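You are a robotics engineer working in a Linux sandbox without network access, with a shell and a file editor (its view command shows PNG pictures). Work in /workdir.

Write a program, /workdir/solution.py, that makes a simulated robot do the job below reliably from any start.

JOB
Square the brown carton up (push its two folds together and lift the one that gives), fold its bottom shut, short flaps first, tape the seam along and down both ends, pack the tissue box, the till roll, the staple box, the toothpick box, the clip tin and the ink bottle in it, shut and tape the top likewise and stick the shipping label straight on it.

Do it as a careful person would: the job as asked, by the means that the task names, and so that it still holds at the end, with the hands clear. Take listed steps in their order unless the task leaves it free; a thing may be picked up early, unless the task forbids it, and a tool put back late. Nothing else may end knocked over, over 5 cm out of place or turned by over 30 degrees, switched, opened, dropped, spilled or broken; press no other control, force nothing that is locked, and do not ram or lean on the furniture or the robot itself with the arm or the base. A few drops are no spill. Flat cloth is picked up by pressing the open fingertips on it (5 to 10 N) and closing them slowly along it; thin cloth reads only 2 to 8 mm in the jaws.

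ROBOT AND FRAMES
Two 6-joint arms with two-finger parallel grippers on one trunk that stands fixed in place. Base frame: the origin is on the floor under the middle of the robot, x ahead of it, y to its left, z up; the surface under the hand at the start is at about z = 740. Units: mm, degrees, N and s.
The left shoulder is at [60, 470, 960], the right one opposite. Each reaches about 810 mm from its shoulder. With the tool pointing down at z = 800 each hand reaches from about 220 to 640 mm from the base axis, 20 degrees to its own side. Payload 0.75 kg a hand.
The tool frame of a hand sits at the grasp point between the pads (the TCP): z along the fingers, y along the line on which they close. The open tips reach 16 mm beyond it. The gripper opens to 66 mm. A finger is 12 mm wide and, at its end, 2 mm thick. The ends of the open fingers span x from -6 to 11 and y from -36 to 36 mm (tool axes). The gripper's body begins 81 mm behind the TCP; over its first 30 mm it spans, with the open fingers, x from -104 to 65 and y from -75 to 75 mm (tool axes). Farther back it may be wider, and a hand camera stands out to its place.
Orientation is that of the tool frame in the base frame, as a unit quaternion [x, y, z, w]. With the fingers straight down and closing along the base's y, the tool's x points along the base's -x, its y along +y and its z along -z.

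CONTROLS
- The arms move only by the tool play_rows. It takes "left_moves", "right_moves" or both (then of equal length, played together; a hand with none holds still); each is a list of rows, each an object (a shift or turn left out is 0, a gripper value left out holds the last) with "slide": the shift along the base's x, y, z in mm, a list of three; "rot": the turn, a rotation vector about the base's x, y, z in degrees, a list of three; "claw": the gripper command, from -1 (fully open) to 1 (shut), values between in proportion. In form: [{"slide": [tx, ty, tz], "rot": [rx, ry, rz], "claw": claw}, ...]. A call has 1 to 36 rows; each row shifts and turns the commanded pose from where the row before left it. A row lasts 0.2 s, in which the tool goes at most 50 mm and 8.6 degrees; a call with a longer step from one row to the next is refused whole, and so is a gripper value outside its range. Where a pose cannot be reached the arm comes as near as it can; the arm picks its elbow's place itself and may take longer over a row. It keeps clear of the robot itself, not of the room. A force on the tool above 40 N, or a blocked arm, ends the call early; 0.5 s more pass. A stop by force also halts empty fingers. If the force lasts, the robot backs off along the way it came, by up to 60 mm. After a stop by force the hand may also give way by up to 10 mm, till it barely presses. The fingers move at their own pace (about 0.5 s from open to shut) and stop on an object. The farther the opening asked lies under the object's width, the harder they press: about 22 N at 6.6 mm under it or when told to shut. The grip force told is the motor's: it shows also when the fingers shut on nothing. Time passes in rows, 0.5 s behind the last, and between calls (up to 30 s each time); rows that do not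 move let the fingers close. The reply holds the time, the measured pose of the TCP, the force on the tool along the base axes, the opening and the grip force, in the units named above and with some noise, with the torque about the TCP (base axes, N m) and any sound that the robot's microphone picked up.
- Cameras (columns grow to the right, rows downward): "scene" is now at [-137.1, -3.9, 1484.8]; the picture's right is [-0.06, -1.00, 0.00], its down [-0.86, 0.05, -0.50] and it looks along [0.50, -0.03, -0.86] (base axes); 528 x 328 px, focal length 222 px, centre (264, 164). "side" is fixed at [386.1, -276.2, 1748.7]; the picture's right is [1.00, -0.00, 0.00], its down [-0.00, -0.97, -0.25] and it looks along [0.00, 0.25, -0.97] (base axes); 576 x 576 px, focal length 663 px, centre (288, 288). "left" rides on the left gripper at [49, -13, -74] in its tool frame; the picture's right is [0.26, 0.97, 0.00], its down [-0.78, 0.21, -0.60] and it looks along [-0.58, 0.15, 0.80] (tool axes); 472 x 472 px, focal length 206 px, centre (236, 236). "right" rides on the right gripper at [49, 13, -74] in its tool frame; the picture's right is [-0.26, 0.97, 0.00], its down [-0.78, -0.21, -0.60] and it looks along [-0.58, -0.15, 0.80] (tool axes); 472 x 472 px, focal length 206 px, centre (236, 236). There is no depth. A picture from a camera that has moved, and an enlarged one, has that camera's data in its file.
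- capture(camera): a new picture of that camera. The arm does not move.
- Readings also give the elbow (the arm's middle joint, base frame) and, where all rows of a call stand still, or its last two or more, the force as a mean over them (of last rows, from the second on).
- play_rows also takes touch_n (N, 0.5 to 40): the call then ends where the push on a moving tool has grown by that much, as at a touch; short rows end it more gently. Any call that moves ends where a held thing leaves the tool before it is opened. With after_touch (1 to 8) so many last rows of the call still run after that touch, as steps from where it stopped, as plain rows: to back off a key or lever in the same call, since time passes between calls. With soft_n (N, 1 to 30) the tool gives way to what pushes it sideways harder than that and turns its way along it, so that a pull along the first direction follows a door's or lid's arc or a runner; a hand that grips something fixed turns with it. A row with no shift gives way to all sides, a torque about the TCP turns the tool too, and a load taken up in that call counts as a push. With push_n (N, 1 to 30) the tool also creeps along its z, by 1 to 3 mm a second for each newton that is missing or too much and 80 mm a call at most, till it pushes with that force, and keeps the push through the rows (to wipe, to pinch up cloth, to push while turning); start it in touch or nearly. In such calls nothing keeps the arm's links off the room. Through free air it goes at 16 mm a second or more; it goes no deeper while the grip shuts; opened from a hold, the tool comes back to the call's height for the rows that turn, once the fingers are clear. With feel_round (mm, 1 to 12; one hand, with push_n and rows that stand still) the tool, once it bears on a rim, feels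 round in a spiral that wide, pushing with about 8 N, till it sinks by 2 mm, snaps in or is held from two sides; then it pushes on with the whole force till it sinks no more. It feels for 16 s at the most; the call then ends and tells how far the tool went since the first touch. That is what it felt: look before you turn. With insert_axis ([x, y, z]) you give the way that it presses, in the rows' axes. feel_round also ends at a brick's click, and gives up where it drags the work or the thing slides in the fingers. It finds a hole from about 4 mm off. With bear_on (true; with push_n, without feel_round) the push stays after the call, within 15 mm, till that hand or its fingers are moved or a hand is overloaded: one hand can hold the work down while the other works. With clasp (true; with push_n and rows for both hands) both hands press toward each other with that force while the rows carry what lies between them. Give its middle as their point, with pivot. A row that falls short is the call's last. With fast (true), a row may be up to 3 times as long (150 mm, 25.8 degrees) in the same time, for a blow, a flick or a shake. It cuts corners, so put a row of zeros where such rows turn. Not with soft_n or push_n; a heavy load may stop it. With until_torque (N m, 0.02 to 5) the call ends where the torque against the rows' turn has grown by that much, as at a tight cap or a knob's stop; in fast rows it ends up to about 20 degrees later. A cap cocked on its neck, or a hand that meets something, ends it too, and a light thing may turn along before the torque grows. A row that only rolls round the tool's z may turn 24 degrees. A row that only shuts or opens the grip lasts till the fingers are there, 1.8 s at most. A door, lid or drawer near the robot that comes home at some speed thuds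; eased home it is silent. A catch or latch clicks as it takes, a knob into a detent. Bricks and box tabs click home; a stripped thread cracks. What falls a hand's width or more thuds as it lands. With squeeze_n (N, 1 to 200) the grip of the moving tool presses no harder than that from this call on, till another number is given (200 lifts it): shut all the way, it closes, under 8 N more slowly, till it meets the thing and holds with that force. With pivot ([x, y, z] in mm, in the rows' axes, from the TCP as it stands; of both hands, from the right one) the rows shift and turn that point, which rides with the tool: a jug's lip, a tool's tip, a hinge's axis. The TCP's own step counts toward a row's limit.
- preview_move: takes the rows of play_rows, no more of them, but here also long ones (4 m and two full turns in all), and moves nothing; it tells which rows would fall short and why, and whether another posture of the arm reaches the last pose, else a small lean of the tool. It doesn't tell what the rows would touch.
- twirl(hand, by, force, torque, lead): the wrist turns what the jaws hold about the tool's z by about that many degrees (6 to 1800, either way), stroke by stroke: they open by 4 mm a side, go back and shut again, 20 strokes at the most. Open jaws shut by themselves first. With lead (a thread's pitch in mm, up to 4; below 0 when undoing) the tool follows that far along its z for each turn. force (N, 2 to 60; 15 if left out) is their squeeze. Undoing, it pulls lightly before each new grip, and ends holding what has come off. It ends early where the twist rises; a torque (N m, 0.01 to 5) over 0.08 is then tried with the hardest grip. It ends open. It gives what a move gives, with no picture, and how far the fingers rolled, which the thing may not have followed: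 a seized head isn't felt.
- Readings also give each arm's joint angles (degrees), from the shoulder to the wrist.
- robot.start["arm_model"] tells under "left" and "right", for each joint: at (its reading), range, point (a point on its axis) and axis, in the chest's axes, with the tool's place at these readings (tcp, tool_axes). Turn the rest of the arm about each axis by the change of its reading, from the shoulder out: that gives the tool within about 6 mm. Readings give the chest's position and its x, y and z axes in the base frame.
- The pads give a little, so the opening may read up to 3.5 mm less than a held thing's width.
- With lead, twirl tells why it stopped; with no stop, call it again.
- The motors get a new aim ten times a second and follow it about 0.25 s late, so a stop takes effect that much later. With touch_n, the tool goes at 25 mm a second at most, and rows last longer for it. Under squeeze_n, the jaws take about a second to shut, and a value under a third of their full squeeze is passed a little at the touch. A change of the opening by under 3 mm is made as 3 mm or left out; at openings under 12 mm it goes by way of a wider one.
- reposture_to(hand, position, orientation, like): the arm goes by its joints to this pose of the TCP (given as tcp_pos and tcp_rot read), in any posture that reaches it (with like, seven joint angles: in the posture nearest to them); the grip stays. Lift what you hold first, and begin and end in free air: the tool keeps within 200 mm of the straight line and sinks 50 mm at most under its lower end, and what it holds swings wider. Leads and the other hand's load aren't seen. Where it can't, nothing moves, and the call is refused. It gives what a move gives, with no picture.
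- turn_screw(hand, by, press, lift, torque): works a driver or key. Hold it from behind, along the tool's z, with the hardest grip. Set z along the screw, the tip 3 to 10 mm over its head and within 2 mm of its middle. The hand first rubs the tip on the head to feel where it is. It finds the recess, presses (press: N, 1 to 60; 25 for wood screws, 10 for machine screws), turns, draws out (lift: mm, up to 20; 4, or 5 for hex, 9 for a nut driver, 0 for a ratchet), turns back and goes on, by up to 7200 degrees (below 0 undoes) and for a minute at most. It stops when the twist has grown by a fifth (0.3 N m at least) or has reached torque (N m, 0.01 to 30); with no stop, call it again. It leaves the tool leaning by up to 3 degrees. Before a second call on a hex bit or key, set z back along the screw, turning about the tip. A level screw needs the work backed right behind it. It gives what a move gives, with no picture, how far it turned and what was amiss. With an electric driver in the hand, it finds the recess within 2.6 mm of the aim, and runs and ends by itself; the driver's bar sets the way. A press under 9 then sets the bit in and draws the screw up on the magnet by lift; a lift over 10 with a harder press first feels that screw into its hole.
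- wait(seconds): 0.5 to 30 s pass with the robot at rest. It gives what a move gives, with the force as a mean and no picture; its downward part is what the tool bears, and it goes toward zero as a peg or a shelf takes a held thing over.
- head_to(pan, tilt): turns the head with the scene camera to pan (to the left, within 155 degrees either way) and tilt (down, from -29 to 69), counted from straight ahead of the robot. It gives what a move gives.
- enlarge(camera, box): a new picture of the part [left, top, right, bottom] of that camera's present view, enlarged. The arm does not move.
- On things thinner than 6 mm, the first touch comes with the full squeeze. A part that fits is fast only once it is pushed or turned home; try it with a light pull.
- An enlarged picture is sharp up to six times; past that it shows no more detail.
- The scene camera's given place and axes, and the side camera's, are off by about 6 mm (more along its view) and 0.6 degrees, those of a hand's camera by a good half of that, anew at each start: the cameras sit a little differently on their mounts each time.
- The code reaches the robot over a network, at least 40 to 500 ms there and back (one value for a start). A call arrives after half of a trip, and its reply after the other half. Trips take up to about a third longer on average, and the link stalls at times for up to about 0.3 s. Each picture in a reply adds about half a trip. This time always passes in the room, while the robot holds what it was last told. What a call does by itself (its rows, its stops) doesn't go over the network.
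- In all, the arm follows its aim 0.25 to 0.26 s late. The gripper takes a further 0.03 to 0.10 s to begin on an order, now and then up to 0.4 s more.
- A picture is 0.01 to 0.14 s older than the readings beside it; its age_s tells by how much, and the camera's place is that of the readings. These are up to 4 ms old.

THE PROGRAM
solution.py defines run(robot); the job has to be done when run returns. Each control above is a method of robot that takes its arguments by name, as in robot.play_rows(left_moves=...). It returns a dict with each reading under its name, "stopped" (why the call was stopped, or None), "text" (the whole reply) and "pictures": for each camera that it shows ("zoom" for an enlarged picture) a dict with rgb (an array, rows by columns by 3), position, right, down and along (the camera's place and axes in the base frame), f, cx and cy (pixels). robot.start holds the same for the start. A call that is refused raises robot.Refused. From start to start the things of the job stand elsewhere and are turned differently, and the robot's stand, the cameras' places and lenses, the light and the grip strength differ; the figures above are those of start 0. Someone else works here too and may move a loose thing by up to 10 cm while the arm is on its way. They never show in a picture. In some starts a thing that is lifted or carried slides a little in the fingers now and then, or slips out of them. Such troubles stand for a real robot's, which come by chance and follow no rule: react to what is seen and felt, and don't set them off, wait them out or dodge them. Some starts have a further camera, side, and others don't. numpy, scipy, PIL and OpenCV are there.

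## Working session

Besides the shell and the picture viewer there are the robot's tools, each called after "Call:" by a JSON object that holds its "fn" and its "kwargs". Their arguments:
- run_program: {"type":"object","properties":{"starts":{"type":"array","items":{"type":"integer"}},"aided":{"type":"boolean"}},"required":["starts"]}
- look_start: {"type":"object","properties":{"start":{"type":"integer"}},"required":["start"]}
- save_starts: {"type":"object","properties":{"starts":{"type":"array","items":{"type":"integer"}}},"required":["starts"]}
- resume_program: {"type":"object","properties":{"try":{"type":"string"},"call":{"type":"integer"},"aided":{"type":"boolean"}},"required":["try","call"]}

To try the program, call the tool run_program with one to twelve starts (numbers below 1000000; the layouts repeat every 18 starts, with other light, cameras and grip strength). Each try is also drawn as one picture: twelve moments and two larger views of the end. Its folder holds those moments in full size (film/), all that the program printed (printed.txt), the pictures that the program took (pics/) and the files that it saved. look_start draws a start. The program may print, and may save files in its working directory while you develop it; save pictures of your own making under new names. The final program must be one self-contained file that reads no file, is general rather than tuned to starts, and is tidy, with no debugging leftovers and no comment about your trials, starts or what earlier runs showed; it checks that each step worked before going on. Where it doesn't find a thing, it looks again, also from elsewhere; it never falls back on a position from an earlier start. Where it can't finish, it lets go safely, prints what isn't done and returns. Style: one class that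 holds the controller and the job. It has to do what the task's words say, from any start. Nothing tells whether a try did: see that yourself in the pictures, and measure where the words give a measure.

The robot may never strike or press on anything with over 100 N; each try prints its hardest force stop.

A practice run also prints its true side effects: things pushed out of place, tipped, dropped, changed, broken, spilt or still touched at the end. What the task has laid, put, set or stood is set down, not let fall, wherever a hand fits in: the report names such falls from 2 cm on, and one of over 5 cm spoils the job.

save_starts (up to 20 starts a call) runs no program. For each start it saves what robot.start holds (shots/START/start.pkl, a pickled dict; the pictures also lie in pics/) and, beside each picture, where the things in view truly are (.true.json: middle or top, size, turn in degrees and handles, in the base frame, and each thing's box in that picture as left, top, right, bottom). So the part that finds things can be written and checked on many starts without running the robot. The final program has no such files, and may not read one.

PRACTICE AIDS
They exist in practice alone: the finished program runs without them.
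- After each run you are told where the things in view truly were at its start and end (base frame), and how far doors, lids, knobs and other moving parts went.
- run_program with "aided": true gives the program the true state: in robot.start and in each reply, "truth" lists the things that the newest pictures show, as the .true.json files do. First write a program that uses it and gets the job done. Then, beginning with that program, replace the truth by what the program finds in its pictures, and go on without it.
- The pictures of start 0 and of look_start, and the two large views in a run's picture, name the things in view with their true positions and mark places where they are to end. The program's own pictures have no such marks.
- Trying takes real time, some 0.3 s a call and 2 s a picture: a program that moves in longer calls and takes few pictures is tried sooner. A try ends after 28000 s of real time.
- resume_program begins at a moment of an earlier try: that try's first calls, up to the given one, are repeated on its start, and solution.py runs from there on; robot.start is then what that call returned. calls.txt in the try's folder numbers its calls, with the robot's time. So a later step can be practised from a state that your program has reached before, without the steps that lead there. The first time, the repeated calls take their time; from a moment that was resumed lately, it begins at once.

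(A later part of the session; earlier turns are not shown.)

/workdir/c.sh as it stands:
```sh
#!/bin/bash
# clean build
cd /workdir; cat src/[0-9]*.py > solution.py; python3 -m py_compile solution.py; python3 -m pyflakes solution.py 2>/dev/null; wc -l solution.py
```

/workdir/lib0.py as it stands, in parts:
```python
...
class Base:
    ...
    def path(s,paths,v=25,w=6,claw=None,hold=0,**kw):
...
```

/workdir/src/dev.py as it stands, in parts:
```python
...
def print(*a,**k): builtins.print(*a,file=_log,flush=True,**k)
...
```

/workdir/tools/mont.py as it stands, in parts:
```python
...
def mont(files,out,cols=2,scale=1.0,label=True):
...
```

View /workdir/out/m1.png

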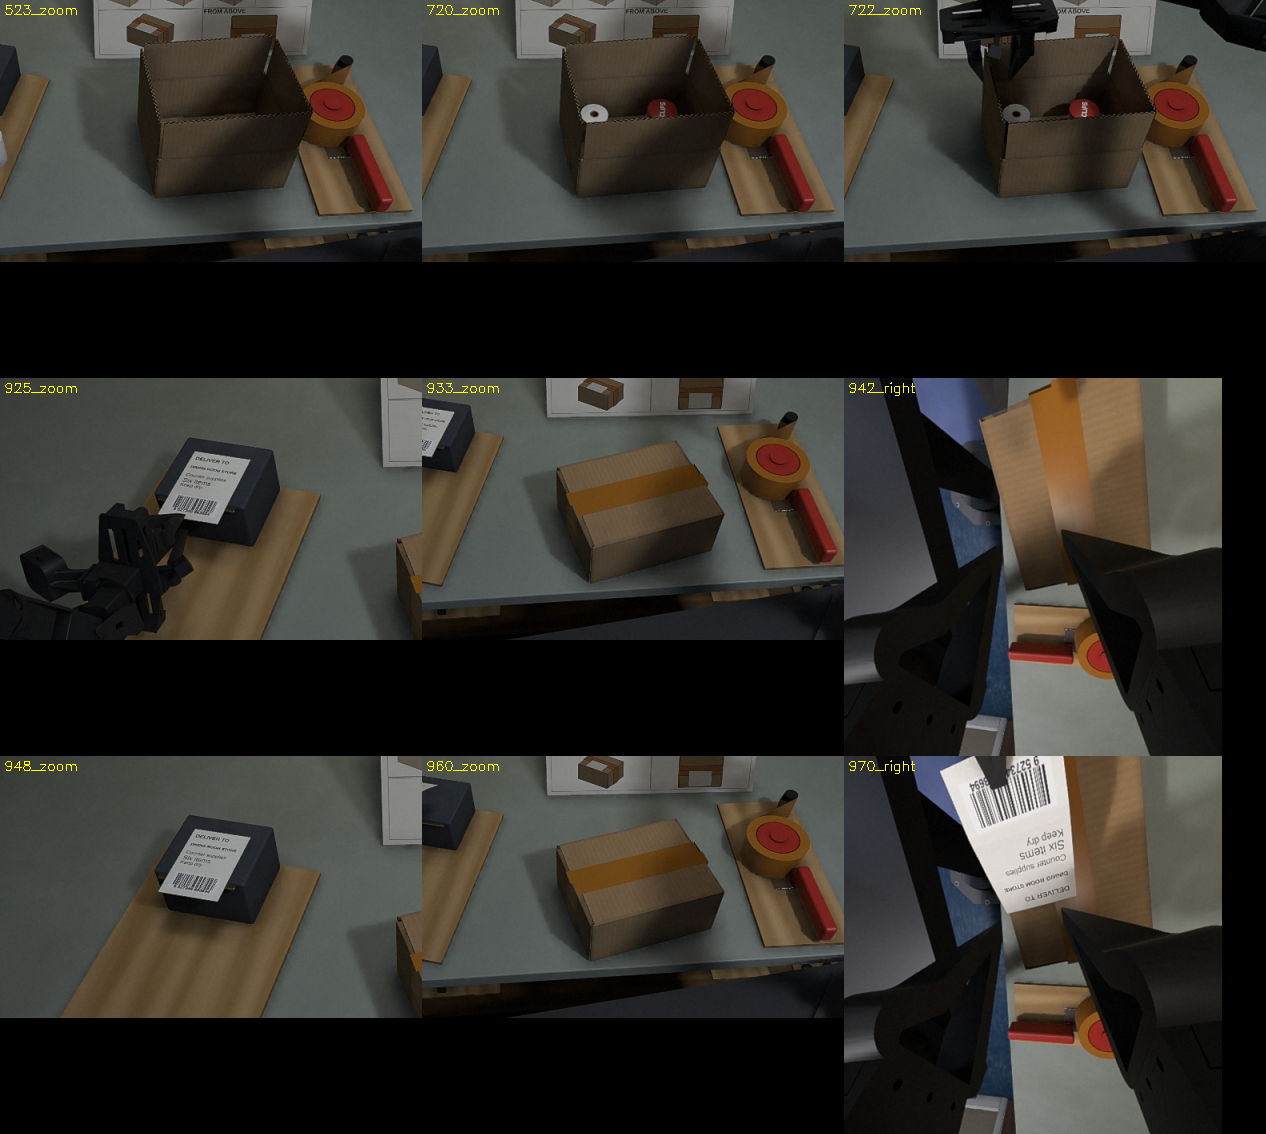

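View /workdir/out/m.png

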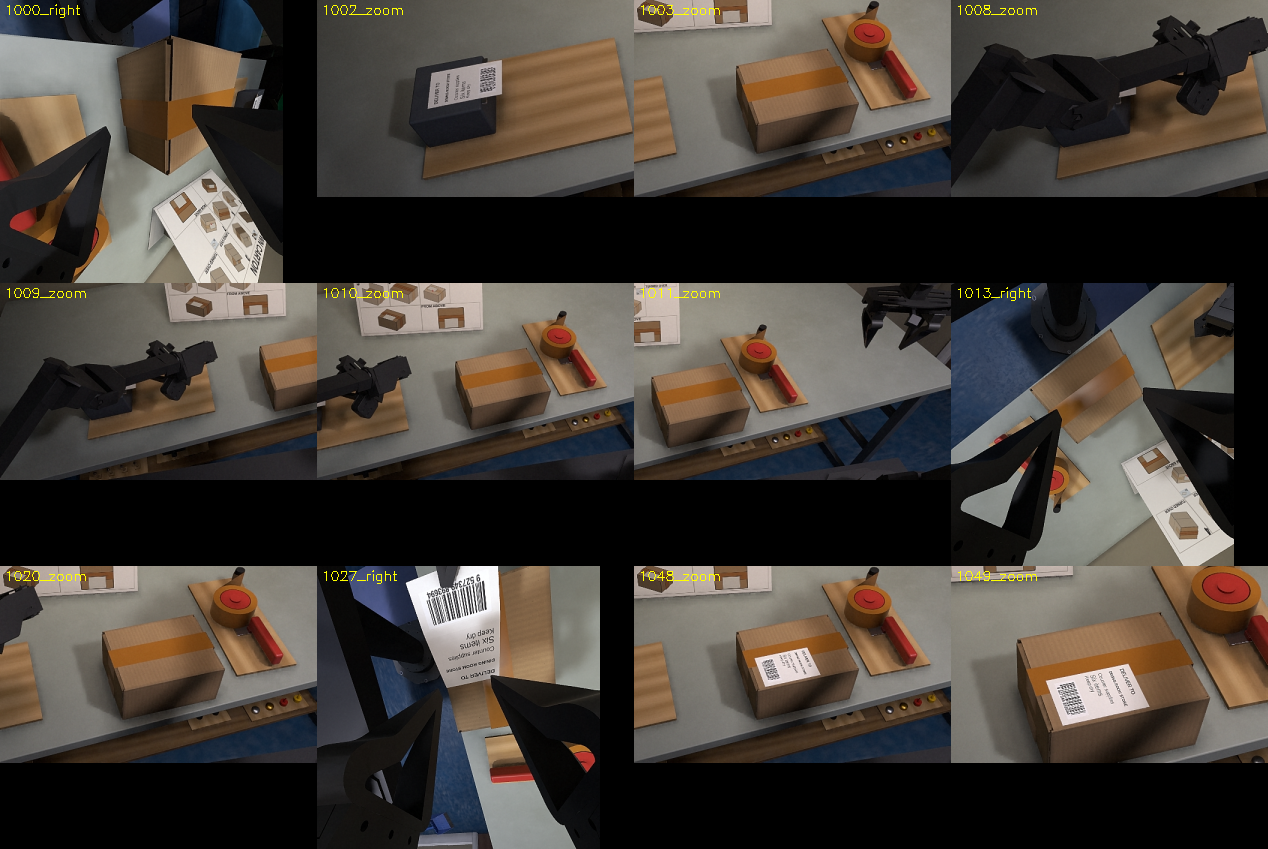

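```bash
cd /workdir; sed -n '850,900p' runs/138_start206/calls.txt | tr '\n' ';'; cat > solution.py <<'EOF'
def run(robot):
    for c in ("scene","left","right"):
        r=robot.capture(camera=c)
        print(c,[(t['name'],t['centre'],t.get('tilt')) for t in r['truth'] if 'tooth' in t['name']])
    robot.head_to(pan=120,tilt=-20)
EOF
```

```text
850 1503.9 s play_rows;851 1506.7 s play_rows;852 1507.0 s capture;853 1510.0 s play_rows;854 1510.2 s enlarge;855 1511.5 s enlarge;856 1520.4 s play_rows;857 1522.4 s play_rows;858 1525.0 s play_rows;859 1525.9 s play_rows;860 1526.9 s play_rows;861 1527.9 s play_rows;862 1528.2 s enlarge;863 1531.1 s play_rows;864 1532.1 s play_rows;865 1533.1 s play_rows;866 1534.7 s play_rows;867 1536.1 s play_rows;868 1539.5 s play_rows;869 1539.7 s enlarge;870 1541.8 s play_rows;871 1549.9 s play_rows;872 1552.9 s play_rows;873 1554.5 s play_rows;874 1555.5 s play_rows;875 1556.4 s play_rows;876 1557.4 s play_rows;877 1560.6 s play_rows;878 1560.9 s capture;879 1562.7 s play_rows;880 1564.1 s play_rows;881 1565.7 s play_rows;882 1570.9 s play_rows;883 1573.9 s play_rows;884 1574.1 s enlarge;885 1575.3 s enlarge;886 1584.3 s play_rows;887 1586.2 s play_rows;888 1587.3 s play_rows;889 1588.4 s play_rows;890 1589.3 s play_rows;891 1589.6 s enlarge;892 1592.6 s play_rows;893 1593.6 s play_rows;894 1594.9 s play_rows;895 1598.3 s play_rows;896 1598.8 s enlarge;897 1600.9 s play_rows;898 1608.9 s play_rows;899 1611.8 s play_rows;900 1613.3 s play_rows;
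```

Call:
{"fn": "resume_program", "kwargs": {"try": "138_start206", "call": 853, "aided": true}}

```text
start 206: the program ran to its end; ended at 1514 s after 4 calls; force stops 0; side effects: none; picture: runs/139_start206/film.png
truly, at the start (base frame, mm): brown carton middle [491.0, -125.0, 742.0], turned -94.0 degrees; tissue box middle [524.0, 239.0, 768.0], turned -23.0 degrees; brown carton inside top [447.0, -122.0, 823.0], turned -94.0 degrees; till roll middle [465.0, 95.0, 776.0], turned -113.0 degrees; staple box middle [435.0, 276.0, 761.0], turned -23.0 degrees; toothpick box middle [375.0, 132.0, 763.0], turned -23.0 degrees; clip tin middle [405.0, 204.0, 762.0], turned -113.0 degrees; ink bottle middle [495.0, 167.0, 779.0], turned -113.0 degrees; shipping label middle [601.0, 123.0, 823.0], turned -113.0 degrees; brown carton left bottom flap middle [406.0, -95.0, 748.0], turned to 0.0 degrees (shut 90.0, open 0.0); brown carton front bottom flap middle [400.0, -120.0, 742.0], turned to 0.0 degrees (shut 90.0, open 0.0); brown carton back bottom flap middle [390.0, -279.0, 751.0], turned to 0.0 degrees (shut 90.0, open 0.0); brown carton left wall middle [493.0, -100.0, 748.0], turned to 2.0 degrees (shut 90.0, open 0.0); goods board middle [527.0, 154.0, 744.0], turned -113.0 degrees; brown carton back wall middle [481.0, -285.0, 751.0], turned to 178.0 degrees (shut 90.0, open 0.0); label feeder middle [625.0, 113.0, 785.0], turned -113.0 degrees
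truly, at the end (base frame, mm): brown carton middle [466.0, -200.0, 792.0], turned -83.0 degrees; tissue box middle [419.0, -263.0, 767.0], turned -36.0 degrees; brown carton inside top [385.0, -210.0, 748.0], turned -83.0 degrees; till roll middle [415.0, -149.0, 776.0], turned 77.0 degrees; staple box middle [354.0, -169.0, 760.0], turned 140.0 degrees; clip tin middle [420.0, -261.0, 801.0], turned -9.0 degrees; ink bottle middle [335.0, -226.0, 775.0], turned -138.0 degrees; shipping label middle [601.0, 123.0, 823.0], turned -113.0 degrees; red tape gun middle [404.0, -491.0, 777.0], turned -6.0 degrees; tape gun board middle [421.0, -496.0, 744.0], turned -97.0 degrees; brown carton right top flap middle [392.0, -278.0, 839.0], turned to 90.0 degrees (shut 90.0, open 0.0); brown carton right wall middle [398.0, -319.0, 792.0], turned to 88.1 degrees (shut 90.0, open 0.0); brown carton back top flap middle [345.0, -220.0, 843.0], turned to 90.3 degrees (shut 90.0, open 0.0); brown carton front top flap middle [426.0, -205.0, 843.0], turned to 90.2 degrees (shut 90.0, open 0.0); brown carton back wall middle [304.0, -225.0, 792.0], turned to 91.9 degrees (shut 90.0, open 0.0)
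truly, parts that move: brown carton left bottom flap turns from 90 (shut) to 0 (open) degrees: 0 at the start, -0.1 to 98.3 on the way, 89.7 at the end; brown carton front bottom flap turns from 90 (shut) to 0 (open) degrees: 0 at the start, -1.5 to 90.3 on the way, 90 at the end; brown carton back bottom flap turns from 90 (shut) to 0 (open) degrees: 0 at the start, -7 to 90.3 on the way, 90 at the end; brown carton left wall turns from 90 (shut) to 0 (open) degrees: 2 at the start, 2 to 135 on the way, 88.1 at the end; brown carton back wall turns from 90 (shut) to 0 (open) degrees: 178 at the start, 45 to 178 on the way, 91.9 at the end; brown carton left top flap turns from 90 (shut) to 0 (open) degrees: 0 at the start, -2.2 to 99.4 on the way, 90 at the end; brown carton front top flap turns from 90 (shut) to 0 (open) degrees: 0 at the start, -7.2 to 90.3 on the way, 90.2 at the end; brown carton back top flap turns from 90 (shut) to 0 (open) degrees: 0 at the start, 0 to 90.3 on the way, 90.3 at the end
scene [('toothpick box', [351.0, -169.0, 788.0], 0)]
left [('toothpick box', [351.0, -169.0, 788.0], 0)]
right []
```

```bash
cd /workdir; ./c.sh; cmp solution.py old/clean_v1.py && echo same
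```

```text
2246 solution.py
same
```

```bash
cd /workdir; cat > tools/verify.py <<'EOF'
import sys,glob,os,re,cv2,numpy as np
sys.path.insert(0,'tools'); from mont import mont
run=sys.argv[1]; tops=[];rows=[]
def tag(f,t,size=None,crop=None):
    im=cv2.imread(f)
    if crop: im=im[crop[1]:crop[3],crop[0]:crop[2]]
    if size: im=cv2.resize(im,size,interpolation=cv2.INTER_AREA)
    im=np.clip(im*(170/max(40,np.percentile(im,95))),0,255).astype(np.uint8)
    cv2.putText(im,t,(4,14),0,.5,(0,255,255),1); return im
for d in sorted(glob.glob(f'runs/{run}_*')):
    s=d.split('start')[1]
    P=sorted(glob.glob(d+'/pics/*.png'),key=lambda f:int(os.path.basename(f).split('_')[0]))
    K=''.join(os.path.basename(f)[:-4].split('_')[1][0] for f in P)
    at=[m.start() for m in re.finditer('zlr',K)]
    print(s,len(P),at,K[at[-1]+3:] if at else '')
    tops.append(tag(P[-1],s))
    if len(at)>1:
        a,b=at[0],at[-1]; c=(90,30,400,340); z=(190,190)
        rows+=[tag(P[a],s+' bottom',z,(90,0,450,328)),tag(P[a+1],'bottom L',z,c),tag(P[a+2],'bottom R',z,c),tag(P[b+1],'top L',z,c),tag(P[b+2],'top R',z,c)]
mont(tops,'out/tops.png',3,.8); mont(rows,'out/ends.png',10,1)
EOF
python3 tools/verify.py 138
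```

```text
200 255 [119, 245] zzzzrzz
201 332 [172, 322] zzzzrzz
202 286 [133, 272] zzzzzzrzrzz
203 289 [120, 279] zzzzrzz
204 256 [118, 246] zzzzrzz
205 246 [113, 236] zzzzrzz
206 272 [119, 257] zzzzrzzzzrzz
207 265 [116, 255] zzzzrzz
208 265 [126, 255] zzzzrzz
209 285 [121, 275] zzzzrzz
```

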